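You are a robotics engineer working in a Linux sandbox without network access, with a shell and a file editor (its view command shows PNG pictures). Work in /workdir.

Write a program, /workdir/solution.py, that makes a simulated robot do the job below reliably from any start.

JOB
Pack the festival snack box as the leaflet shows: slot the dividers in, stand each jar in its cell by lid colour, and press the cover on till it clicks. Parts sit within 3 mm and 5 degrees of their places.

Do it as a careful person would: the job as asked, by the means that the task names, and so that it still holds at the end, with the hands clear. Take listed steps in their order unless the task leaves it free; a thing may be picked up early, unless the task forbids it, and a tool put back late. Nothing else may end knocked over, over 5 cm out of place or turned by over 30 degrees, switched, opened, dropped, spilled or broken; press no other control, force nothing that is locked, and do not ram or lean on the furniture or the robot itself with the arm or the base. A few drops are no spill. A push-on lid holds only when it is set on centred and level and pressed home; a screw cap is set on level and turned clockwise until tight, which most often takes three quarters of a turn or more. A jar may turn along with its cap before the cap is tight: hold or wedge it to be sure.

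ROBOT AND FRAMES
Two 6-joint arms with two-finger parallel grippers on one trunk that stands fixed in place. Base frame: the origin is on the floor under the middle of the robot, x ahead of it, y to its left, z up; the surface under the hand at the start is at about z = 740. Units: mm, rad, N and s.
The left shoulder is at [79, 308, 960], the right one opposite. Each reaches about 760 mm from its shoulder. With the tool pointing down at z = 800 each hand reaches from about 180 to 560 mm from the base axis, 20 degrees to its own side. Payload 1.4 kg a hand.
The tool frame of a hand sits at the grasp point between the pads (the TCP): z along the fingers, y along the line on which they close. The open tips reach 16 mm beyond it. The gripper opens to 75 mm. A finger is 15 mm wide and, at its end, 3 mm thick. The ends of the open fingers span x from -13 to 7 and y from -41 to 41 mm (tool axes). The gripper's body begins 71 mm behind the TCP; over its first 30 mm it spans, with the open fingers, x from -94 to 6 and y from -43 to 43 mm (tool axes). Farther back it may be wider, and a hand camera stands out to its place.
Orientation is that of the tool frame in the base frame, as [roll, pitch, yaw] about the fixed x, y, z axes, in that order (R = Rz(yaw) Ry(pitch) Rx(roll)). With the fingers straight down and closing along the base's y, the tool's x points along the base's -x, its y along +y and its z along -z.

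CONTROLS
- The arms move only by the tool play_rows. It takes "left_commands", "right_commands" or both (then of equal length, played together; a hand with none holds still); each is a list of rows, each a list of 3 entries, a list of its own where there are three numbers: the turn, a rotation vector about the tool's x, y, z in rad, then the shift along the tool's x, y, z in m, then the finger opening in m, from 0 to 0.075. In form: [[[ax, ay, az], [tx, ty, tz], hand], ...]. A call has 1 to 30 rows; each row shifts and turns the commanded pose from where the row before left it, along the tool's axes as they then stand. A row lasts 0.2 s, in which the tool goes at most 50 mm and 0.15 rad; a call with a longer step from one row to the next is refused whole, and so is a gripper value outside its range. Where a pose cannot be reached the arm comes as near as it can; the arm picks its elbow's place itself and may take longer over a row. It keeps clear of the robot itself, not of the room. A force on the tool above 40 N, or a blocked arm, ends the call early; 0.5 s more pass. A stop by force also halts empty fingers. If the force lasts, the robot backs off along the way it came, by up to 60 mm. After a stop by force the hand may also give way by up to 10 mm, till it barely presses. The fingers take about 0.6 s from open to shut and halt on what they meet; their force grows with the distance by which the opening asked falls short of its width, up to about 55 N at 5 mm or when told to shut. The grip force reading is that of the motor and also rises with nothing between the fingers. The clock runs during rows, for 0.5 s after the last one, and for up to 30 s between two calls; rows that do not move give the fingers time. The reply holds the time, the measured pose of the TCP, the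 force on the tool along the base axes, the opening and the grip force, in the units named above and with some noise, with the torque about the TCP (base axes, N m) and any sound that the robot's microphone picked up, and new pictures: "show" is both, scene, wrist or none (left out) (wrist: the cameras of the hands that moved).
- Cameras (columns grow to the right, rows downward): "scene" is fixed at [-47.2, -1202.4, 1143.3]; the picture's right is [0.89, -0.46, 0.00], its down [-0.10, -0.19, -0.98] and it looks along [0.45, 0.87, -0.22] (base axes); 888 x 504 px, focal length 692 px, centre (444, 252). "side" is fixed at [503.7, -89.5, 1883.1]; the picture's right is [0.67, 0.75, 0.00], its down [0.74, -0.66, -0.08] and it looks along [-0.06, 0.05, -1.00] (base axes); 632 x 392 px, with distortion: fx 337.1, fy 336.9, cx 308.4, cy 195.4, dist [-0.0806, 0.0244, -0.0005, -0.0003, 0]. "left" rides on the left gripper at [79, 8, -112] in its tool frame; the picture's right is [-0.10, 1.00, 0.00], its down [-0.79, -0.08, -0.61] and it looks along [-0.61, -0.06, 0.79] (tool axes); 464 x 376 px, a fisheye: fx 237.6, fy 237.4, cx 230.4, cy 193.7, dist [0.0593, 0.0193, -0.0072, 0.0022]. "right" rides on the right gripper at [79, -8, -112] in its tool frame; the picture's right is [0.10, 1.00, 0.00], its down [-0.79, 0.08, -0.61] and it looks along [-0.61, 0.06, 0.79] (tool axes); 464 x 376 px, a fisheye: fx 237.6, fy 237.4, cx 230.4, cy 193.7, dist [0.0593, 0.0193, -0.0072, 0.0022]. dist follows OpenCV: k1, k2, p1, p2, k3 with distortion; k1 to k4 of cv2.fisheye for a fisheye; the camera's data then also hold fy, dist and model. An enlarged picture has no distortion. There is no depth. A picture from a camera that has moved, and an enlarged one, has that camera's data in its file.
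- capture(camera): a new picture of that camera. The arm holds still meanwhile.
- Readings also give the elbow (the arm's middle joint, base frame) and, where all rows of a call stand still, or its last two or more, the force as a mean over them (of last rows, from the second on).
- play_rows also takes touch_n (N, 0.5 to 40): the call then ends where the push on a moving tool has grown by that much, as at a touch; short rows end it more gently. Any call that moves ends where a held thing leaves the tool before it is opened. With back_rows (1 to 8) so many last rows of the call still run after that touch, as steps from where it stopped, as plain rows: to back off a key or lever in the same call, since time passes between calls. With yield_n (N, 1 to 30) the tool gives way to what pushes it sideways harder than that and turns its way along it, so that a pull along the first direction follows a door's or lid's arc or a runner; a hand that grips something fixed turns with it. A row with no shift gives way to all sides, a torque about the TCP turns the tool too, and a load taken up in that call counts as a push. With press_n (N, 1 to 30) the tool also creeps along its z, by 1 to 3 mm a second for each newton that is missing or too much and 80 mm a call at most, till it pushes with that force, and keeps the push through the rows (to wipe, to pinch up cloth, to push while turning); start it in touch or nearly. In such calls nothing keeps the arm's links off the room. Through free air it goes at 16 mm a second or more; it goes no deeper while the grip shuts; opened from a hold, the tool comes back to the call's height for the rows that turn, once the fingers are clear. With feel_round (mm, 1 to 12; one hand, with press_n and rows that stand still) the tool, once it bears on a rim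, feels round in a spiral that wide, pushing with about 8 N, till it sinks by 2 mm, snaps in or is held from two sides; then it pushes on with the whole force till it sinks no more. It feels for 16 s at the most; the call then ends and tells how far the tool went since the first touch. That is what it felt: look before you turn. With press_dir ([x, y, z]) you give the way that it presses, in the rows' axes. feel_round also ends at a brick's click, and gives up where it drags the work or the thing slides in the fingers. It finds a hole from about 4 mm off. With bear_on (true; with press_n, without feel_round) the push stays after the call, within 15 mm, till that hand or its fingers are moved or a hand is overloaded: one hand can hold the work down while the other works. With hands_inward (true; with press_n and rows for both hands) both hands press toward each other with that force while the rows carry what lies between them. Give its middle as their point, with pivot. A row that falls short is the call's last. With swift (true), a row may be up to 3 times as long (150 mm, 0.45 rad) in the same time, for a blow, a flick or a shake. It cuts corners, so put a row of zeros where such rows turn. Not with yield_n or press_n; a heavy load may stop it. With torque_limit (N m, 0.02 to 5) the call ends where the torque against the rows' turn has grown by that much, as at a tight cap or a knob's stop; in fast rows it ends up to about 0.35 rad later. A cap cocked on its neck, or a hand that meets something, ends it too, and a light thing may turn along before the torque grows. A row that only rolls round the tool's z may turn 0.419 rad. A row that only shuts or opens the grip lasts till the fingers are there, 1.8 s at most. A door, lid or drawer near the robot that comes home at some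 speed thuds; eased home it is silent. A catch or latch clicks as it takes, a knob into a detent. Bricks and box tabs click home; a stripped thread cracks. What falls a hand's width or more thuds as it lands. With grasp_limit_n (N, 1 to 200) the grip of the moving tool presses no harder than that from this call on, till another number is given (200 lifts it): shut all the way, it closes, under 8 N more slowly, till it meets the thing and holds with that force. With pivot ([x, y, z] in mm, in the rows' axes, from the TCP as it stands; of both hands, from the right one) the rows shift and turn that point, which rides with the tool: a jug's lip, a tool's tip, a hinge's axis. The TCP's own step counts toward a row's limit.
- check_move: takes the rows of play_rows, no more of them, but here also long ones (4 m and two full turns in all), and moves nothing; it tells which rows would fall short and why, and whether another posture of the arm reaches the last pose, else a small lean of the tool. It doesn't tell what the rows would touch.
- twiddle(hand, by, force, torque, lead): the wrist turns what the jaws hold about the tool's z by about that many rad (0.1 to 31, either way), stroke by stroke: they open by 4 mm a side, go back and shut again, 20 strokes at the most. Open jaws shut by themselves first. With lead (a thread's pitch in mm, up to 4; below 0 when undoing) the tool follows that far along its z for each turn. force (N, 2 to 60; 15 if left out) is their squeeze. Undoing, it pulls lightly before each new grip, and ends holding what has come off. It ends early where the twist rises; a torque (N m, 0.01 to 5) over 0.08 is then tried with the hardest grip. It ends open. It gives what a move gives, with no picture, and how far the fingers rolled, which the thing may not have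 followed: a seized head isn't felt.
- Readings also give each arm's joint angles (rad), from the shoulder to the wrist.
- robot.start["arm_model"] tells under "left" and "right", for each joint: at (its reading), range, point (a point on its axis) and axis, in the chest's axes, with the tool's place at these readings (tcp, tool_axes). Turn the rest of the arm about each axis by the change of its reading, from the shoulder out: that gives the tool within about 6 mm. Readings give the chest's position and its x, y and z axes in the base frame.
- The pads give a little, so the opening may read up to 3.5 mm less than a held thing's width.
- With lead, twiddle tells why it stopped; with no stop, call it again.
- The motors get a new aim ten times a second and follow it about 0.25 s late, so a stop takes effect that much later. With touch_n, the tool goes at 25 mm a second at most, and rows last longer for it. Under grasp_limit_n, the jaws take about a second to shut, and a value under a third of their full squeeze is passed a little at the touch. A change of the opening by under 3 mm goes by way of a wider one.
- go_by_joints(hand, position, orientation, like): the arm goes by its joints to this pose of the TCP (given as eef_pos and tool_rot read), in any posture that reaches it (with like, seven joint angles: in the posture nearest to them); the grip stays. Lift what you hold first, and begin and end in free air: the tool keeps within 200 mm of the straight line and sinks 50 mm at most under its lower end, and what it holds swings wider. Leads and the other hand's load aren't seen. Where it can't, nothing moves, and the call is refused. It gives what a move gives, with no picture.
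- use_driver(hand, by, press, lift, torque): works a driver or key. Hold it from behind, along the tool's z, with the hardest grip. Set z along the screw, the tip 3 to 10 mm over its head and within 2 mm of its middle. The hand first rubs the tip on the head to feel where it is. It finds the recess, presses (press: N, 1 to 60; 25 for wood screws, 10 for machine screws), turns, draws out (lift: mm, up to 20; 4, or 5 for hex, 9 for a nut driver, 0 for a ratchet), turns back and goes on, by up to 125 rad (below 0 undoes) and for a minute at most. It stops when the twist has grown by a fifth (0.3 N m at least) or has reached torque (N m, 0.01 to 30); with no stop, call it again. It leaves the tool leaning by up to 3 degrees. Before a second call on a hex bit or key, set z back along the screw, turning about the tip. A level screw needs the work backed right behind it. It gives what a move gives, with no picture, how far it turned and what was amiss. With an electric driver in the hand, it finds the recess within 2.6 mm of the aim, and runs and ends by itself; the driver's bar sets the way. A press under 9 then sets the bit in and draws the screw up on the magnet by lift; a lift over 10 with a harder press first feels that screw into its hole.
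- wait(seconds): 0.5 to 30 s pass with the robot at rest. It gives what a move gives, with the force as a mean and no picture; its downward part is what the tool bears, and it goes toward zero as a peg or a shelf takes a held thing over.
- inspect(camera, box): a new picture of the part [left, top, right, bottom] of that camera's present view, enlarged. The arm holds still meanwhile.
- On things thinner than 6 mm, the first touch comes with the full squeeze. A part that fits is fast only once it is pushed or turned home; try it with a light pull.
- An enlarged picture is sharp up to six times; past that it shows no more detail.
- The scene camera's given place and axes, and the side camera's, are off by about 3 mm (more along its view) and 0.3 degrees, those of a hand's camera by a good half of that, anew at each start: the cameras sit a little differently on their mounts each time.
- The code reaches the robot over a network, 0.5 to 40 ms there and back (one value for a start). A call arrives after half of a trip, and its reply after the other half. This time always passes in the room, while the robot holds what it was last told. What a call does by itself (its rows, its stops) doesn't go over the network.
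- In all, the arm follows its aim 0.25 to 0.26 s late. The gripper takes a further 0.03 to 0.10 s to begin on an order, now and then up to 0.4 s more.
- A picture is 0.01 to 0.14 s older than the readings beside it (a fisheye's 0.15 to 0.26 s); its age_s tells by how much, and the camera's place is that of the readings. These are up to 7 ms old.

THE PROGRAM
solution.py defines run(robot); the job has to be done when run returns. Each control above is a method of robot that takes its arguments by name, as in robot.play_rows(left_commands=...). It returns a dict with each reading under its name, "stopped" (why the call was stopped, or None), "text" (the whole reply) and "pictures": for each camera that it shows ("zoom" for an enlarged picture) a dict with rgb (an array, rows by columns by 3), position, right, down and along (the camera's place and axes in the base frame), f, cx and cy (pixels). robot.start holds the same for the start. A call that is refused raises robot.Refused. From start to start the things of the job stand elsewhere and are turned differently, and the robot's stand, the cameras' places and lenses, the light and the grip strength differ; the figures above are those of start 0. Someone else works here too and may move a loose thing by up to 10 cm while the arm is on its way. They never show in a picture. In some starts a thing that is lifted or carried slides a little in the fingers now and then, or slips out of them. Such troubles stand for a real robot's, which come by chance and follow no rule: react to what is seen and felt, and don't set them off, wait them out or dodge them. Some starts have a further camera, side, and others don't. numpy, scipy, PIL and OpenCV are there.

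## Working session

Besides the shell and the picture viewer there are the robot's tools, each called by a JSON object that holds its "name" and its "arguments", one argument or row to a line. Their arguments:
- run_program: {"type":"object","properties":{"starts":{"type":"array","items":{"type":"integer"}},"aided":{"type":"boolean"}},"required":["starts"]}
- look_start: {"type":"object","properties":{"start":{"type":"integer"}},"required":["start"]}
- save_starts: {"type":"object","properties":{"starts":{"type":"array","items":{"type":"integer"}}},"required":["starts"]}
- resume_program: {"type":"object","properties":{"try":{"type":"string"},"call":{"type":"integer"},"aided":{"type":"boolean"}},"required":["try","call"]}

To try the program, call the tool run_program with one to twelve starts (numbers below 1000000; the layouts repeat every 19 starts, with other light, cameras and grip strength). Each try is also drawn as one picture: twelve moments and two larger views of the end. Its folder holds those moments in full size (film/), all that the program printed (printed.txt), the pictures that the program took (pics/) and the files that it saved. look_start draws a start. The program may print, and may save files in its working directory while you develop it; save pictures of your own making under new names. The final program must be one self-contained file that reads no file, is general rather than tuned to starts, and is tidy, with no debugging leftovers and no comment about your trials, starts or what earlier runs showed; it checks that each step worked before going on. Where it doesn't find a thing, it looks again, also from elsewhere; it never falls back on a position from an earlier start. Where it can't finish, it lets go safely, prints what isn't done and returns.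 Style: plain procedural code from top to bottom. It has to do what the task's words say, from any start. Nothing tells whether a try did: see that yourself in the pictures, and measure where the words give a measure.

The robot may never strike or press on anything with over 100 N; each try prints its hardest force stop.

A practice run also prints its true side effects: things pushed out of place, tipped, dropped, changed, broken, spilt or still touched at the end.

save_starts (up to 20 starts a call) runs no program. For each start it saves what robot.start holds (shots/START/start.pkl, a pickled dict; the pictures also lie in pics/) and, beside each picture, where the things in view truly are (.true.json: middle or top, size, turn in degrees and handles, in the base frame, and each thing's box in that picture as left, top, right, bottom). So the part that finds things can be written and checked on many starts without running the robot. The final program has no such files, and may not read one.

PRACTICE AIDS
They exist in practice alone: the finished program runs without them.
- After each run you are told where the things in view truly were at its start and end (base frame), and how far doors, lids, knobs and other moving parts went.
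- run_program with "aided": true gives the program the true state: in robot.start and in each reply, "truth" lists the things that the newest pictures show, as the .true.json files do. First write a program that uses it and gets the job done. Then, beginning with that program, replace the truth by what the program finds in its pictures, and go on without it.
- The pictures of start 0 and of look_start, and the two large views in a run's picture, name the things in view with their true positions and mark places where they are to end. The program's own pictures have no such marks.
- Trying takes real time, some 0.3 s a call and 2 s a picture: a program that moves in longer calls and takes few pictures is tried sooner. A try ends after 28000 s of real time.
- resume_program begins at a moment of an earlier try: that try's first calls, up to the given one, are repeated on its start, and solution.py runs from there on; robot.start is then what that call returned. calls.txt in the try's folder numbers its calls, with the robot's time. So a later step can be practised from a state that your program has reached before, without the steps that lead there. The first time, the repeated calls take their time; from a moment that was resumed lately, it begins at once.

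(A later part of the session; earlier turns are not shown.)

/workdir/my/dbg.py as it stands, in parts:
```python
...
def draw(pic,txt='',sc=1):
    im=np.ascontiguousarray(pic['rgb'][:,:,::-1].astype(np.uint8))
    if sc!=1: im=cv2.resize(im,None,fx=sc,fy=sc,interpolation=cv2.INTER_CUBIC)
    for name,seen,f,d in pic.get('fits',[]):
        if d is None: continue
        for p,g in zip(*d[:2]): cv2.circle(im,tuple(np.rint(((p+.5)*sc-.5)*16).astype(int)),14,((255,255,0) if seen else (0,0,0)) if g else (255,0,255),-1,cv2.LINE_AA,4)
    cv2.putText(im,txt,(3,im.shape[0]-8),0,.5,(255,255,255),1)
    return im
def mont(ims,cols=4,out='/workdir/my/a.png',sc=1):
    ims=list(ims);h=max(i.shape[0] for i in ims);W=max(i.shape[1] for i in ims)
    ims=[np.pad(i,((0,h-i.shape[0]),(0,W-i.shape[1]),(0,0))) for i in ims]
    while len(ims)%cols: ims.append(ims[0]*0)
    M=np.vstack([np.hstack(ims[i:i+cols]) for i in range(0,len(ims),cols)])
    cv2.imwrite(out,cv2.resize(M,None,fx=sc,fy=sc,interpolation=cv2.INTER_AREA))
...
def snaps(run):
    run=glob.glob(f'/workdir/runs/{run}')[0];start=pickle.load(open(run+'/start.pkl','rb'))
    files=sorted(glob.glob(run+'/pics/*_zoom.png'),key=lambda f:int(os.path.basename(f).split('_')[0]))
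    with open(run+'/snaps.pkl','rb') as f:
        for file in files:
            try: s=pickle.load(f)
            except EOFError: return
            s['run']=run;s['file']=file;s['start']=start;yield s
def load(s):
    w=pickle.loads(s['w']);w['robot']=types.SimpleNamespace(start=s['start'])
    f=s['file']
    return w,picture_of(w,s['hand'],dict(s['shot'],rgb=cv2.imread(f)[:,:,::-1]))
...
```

View /workdir/my/a.png

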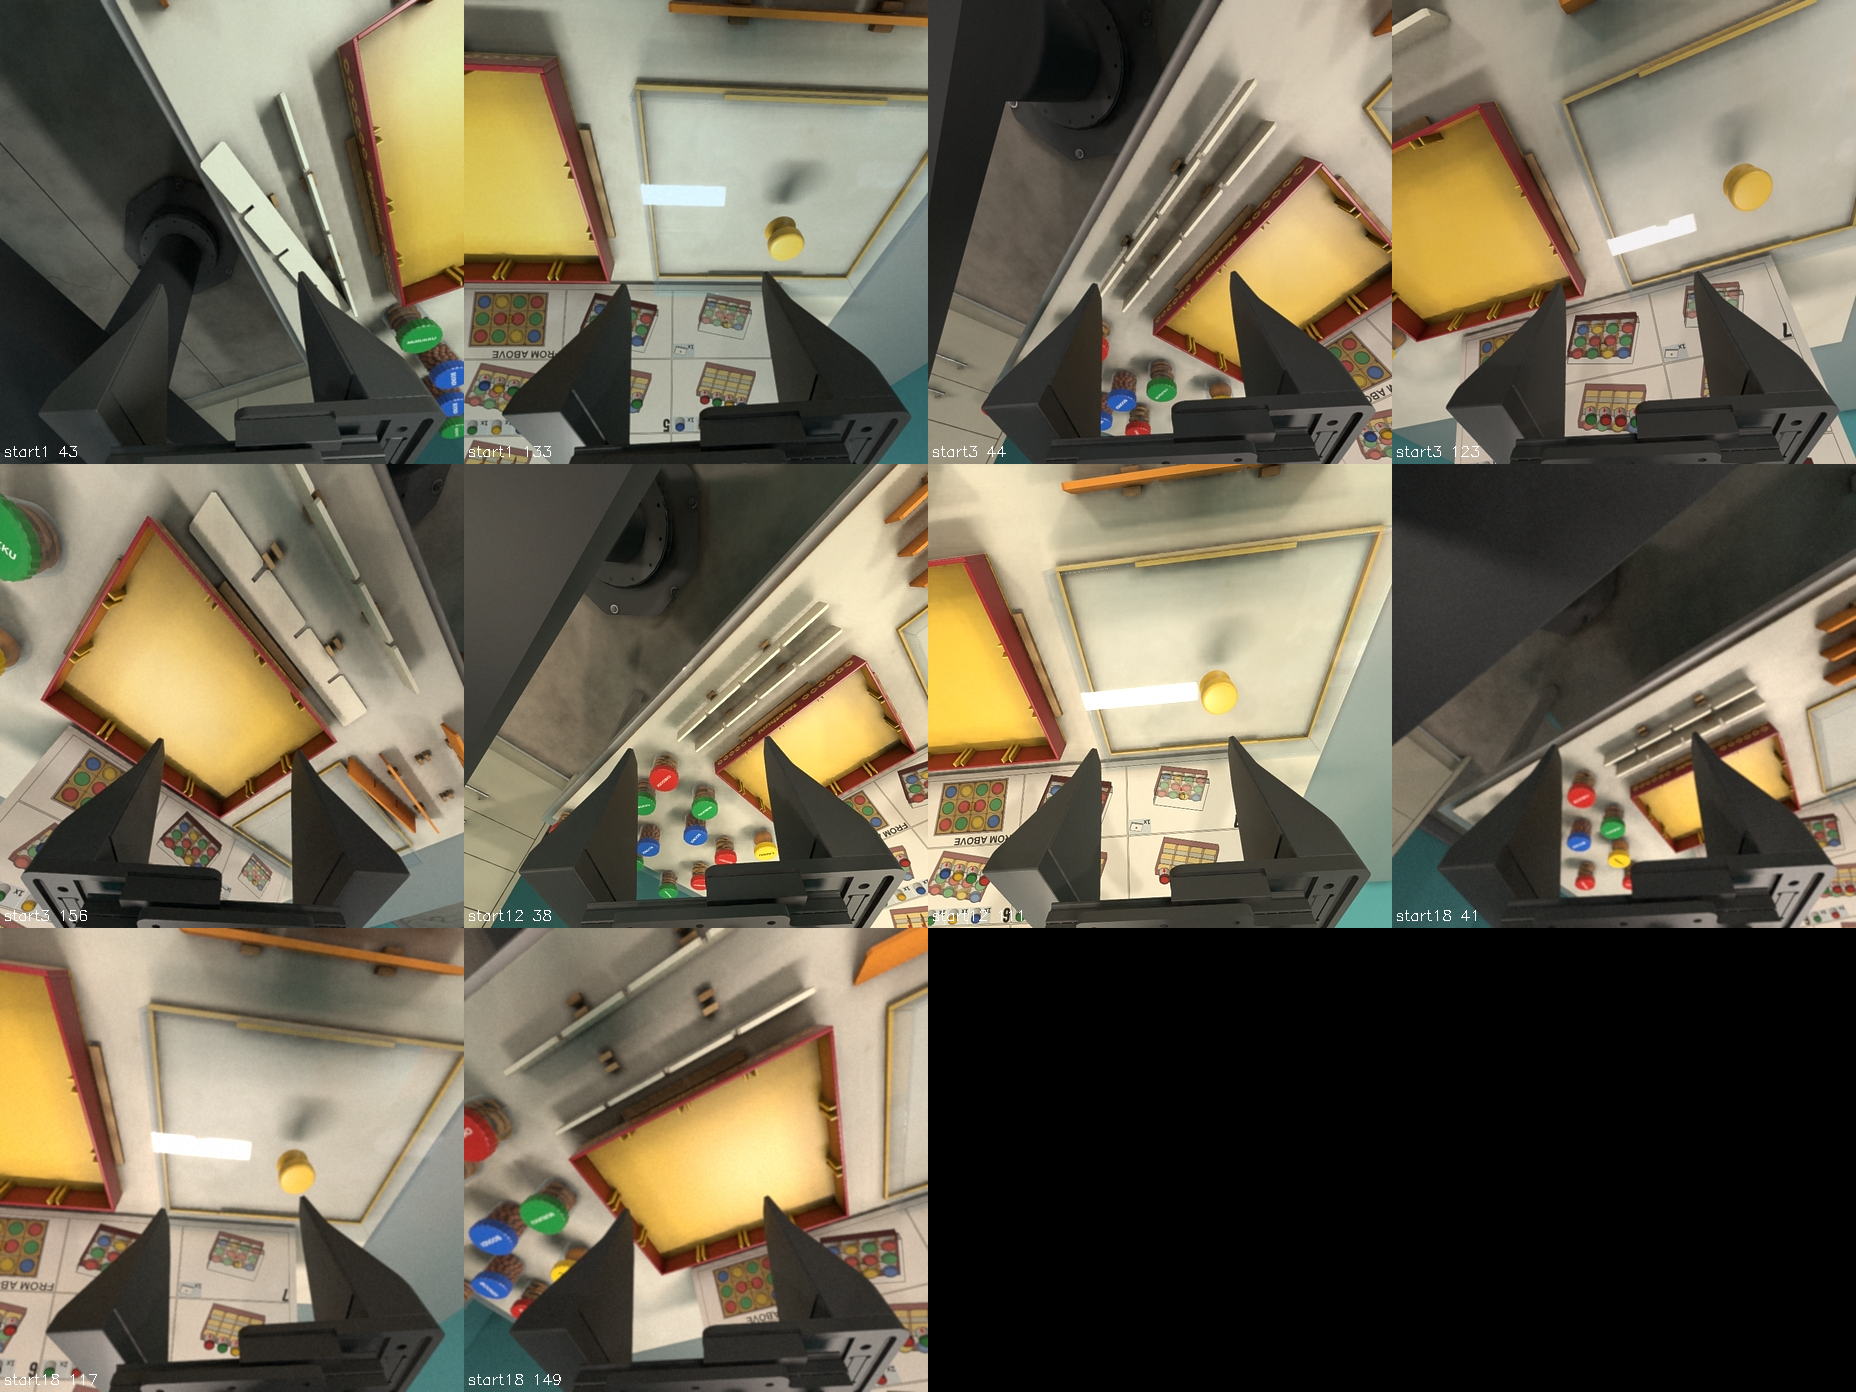

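```bash
cd /workdir; for x in 1:180 12:67 12:167 18:68; do s=${x%:*}; n=${x#*:}; sed -n "$((n-4)),$((n))p" runs/024_start$s/trace.txt | cut -c1-220; echo; done; grep -E "discover \[\(" runs/024_start18/trace.txt | cut -c1-400 | head -5; grep END runs/024*/trace.txt
```

```text
178 gap 0.0 0.0 46.3 moved [ 0.1  0.1 -0.1]
179 gap 20 20.0 0.0 moved [ 0.6 -0.1 -0.1]
180 move l 8 [402. 213. 843.] err [-41.7  25.7  18.4] [ 1.9  5.1 35.1] F [-1. -1. -1.] w 20.0
180 TAKE -> False
180 == TAKE green 7 left [423. -97. 804.] cost 1.0 lean 0 0 tilt 29 heading -45 t 499.5

54 FORGET short 4 [345.2 310.6 752. ]
55 NOTE left hand out of reach, approached as far as the arm can: row 4 (row 4: joint 6 at its end (1 is at the shoulder); short by 8.0 mm and 0.052 rad)
57 move l 25 [335. 303. 915.] err [-60.7 -37.2 -95.8] [  8.8  -3.8 108.5] F [0. 0. 1.] w 75.0
59 move l 30 [335. 303. 915.] err [ 1.7 -0.1 -0.9] [-0.1 -0.5 -0. ] F [-2. -0. -1.] w 75.0
60 look l box:0.96/90 short2:0.72/144/z4

164 move l 30 [377.  70. 780.] err [-18.5  43.6  25. ] [ 1.2  4.6 35.7] F [-2.  2. -0.] w 20.2
164 settle l False 10 [51.7 25.2] [50.3 25.9]
165 gap 0.0 0.0 44.0 moved [ 0.1 -0.2  0.1]
166 gap 20 20.1 0.0 moved [-0.  -0.1  0. ]
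167 move l 8 [361. 115. 860.] err [-39.9  34.8  28.7] [ 2.3  4.5 34.7] F [-1. -0. -2.] w 20.1

55 HEARD thud
56 FORGET short 3 [373.4 410.  752. ]
57 STOP stopped in row 7 (left hand): the arm was blocked (arm near the robot's body); the commanded pose is now the measured one
59 move l 21 [366. 398. 915.] err [-104.   -44.5  -92.6] [ 2.9  1.9 92.4] F [-0. -0. -1.] w 75.0
60 move l 27 [366. 398. 915.] err [ 0.2 -0.6  0.4] [-0.1 -0.1 -0.1] F [-3. -1. -1.] w 75.0

3 discover [('box', [519.0, 165.0])] rejected [] 0.8
19 discover [('red 8', [388.0, -242.0]), ('red 10', [379.0, -28.0]), ('red 11', [586.0, -183.0]), ('green 7', [378.0, -103.0]), ('green 9', [465.0, -254.0]), ('green 12', [469.0, -29.0]), ('yellow 6', [376.0, -167.0]), ('blue 5', [458.0, -172.0]), ('long 0', [352.0, 146.0]), ('long 1', [390.0, 145.0])] rejected [('yellow 15', 0.96, np.int64(23))] 7.1
23 discover [('green 14', [529.0, -291.0]), ('blue 16', [467.0, -105.0])] rejected [('red 13', 0.95, np.int64(19))] 2.3
25 discover [('red 13', [640.0, -97.0]), ('yellow 15', [550.0, -72.0])] rejected [] 2.8
30 discover [('cover 17', [545.0, 433.0]), ('short 2', [383.0, 427.0]), ('short 3', [348.0, 428.0])] rejected [('short 2', 0.64, np.int64(92))] 4.9
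runs/024_start1/trace.txt:252 END real 627 cpu 54
runs/024_start12/trace.txt:234 END real 615 cpu 54
runs/024_start18/trace.txt:200 END real 531 cpu 67
runs/024_start3/trace.txt:226 END real 555 cpu 57
```

```bash
cd /workdir; awk '$1>=130 && $1<=156' runs/024_start12/trace.txt | grep -v discover | cut -c1-260; echo; awk '$1>=51 && $1<=57' runs/024_start12/trace.txt | grep -v discover | cut -c1-260; grep -h -E "REFUSED|STOP|NOTE" runs/024*/trace.txt | cut -d' ' -f2- | cut -c1-150 | sed 's/[0-9]\+/N/g' | sort | uniq -c
```

```text
130 settle l False 5 [2.7 0.8] [1.8 0.5]
131 gap 0.0 1.9 60.6 moved [0.6 0.1 5.8]
132 DROPPING in row 16
132 HEARD thud
133 FORGET short 3 [479.1 169.9 752. ]
134 move l 18 [467. 166. 915.] err [-86.4  73.5  15.4] [-0.2  5.4 34.6] F [-3.  0. -1.] w 75.0
135 look l box:0.77/128
136 move l 7 [428. 141. 905.] err [-69.7  65.6  30.4] [ 1.   4.6 36. ] F [-0.  2. -1.] w 75.0
137 look l box:0.75/115 long1:0.94/86/z3
139 move l 26 [441. 215. 905.] err [-104.6   62.2   25.8] [ 0.6  3.7 35.7] F [-0. -0.  0.] w 75.0
140 look l box:0.90/192
140 == TAKE long 1 left [377.  70. 780.] cost 0.4 lean 0 0 tilt 6 heading -90 t 361.6
141 move l 22 [377.  70. 835.] err [-16.7  46.2  26.6] [ 1.1  4.2 35.3] F [-0.  0.  2.] w 75.0
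142 look l box:0.77/194 long1:0.91/172 | at [-136.7   -0.2   14. ] tilt[0. 0.] E[ 0.3 -0.2  0. ]
143 move l 12 [377.  70. 780.] err [-29.6  45.   21.8] [ 1.6  5.7 35.8] F [-2.  2.  1.] w 20.2
145 move l 32 [377.  70. 780.] err [-19.9  44.1  25.7] [ 1.   4.7 35.5] F [-2.  1.  0.] w 20.2
147 move l 30 [377.  70. 780.] err [-20.   43.4  27.3] [ 0.8  4.5 35.7] F [-3.  1.  0.] w 20.2
149 move l 30 [377.  70. 780.] err [-21.2  43.7  25.6] [ 1.2  4.8 35.5] F [-2.  2.  1.] w 20.2
151 move l 30 [377.  70. 780.] err [-20.3  44.5  24.8] [ 1.2  4.7 35.5] F [-2.  2.  0.] w 20.2
153 move l 30 [377.  70. 780.] err [-20.5  43.9  24.9] [ 1.2  4.7 35.4] F [-2.  2.  0.] w 20.2
153 settle l False 10 [58.8 22.9] [51.7 25.7]
154 look l box:0.83/65 long1:0.76/70 | at [-136.8   -0.2   14. ] tilt[0. 0.] E[ 0.2 -0.2  0. ]
156 move l 30 [377.  70. 780.] err [-18.9  44.6  25.7] [ 1.2  4.6 35.7] F [-3.  2.  1.] w 20.2

51 look l short4:0.87/123 | at [-184.3  280.3   14. ] tilt[0. 0.] E[0.7 0.3 0. ]
52 gap 0.0 2.0 59.8 moved [-0.3 -0.1  0.1]
53 DROPPING in row 8
53 HEARD thud
54 FORGET short 4 [345.2 310.6 752. ]
55 NOTE left hand out of reach, approached as far as the arm can: row 4 (row 4: joint 6 at its end (1 is at the shoulder); short by 8.0 mm and 0.052 rad)
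57 move l 25 [335. 303. 915.] err [-60.7 -37.2 -95.8] [  8.8  -3.8 108.5] F [0. 0. 1.] w 75.0
      3 NOTE left hand out of reach, approached as far as the arm can: row N (row N: joint N at its end (N is at the shoulder); short by N.N mm and N.N r
      8 NOTE left hand out of reach, approached as far as the arm can: row N (row N: joint N at its end (N is at the shoulder); short by N.N mm and N.N rad
      8 NOTE left hand out of reach, approached as far as the arm can: row N (row N: joint N at its end (N is at the shoulder); short by N.N mm and N.N rad)
      2 NOTE left hand out of reach, approached as far as the arm can: row N (row N: the arm can't take that pose from this posture; short by N.N mm and N.N
      2 NOTE left hand out of reach, approached as far as the arm can: row N (row N: the arm can't take that pose from this posture; short by N.N mm and N.N 
      1 NOTE left hand out of reach, approached as far as the arm can: row N (row N: the arm is stretched; short by N.N mm and N.N rad)
      1 NOTE left hand out of reach, approached as far as the arm can: row N (row N: the arm would meet the robot's body; short by N.N mm and N.N rad)
      1 NOTE right hand out of reach, approached as far as the arm can: row N (row N: joint N at its end (N is at the shoulder); short by N.N mm and N.N 
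      2 NOTE right hand out of reach, approached as far as the arm can: row N (row N: joint N at its end (N is at the shoulder); short by N.N mm and N.N r
      5 NOTE right hand out of reach, approached as far as the arm can: row N (row N: joint N at its end (N is at the shoulder); short by N.N mm and N.N ra
      1 NOTE right hand out of reach, approached as far as the arm can: row N (row N: joint N at its end (N is at the shoulder); short by N.N mm and N.N rad
      3 NOTE right hand out of reach, approached as far as the arm can: row N (row N: joint N at its end (N is at the shoulder); short by N.N mm and N.N rad)
      1 NOTE right hand out of reach, approached as far as the arm can: row N (row N: the arm can't take that pose from this posture; short by N.N mm and N.
      1 STOP stopped in row N (left hand): the arm was blocked (arm near the robot's body); the commanded pose is now the measured one
      1 STOP stopped in row N (right hand): the arm was blocked (arm near the robot's body); the commanded pose is now the measured one
```

```bash
cd /workdir; cat > my/t.py <<'EOF'
exec(open('/workdir/my/dbg.py').read())
ims=[]
for r,ns in (('024_start12',(94,96,98,200,202,204)),('024_start3',(168,173,175,186,188,190))):
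  for s in snaps(r):
    if s['n'] in ns:
        w,pic=load(s);ims.append(draw(pic,r[4:]+' '+str(s['n']),1));print(s['n'],[(t['name'][:3],t['centre'],t['yaw'],t['tilt']) for t in s['truth'] if 'jar' in t['name'] and t['tilt']>5])
mont(ims,4)
EOF
python3 my/t.py
```

```text
94 [('mur', [551.0, -325.0, 774.0], 132.0, 90)]
96 [('mur', [551.0, -325.0, 774.0], 132.0, 90)]
98 [('mur', [551.0, -325.0, 774.0], 132.0, 90)]
200 [('mur', [550.0, -325.0, 774.0], 131.0, 90), ('che', [461.0, 82.0, 778.0], -69.0, 90)]
202 [('mur', [550.0, -325.0, 774.0], 131.0, 90), ('che', [461.0, 82.0, 778.0], -69.0, 90)]
204 [('mur', [550.0, -325.0, 774.0], 131.0, 90), ('che', [461.0, 82.0, 778.0], -69.0, 90)]
168 [('mur', [412.0, -164.0, 774.0], 159.0, 90), ('che', [279.0, -158.0, 774.0], -112.0, 90)]
173 [('mur', [412.0, -164.0, 774.0], 159.0, 90), ('che', [279.0, -158.0, 774.0], -112.0, 90)]
175 [('mur', [412.0, -164.0, 774.0], 159.0, 90), ('che', [279.0, -158.0, 774.0], -112.0, 90)]
186 [('mur', [412.0, -164.0, 774.0], 159.0, 90), ('che', [279.0, -158.0, 774.0], -112.0, 90)]
188 [('mur', [412.0, -164.0, 774.0], 159.0, 90), ('che', [279.0, -158.0, 774.0], -112.0, 90)]
190 [('mur', [412.0, -164.0, 774.0], 159.0, 90), ('che', [279.0, -158.0, 774.0], -112.0, 90)]
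```

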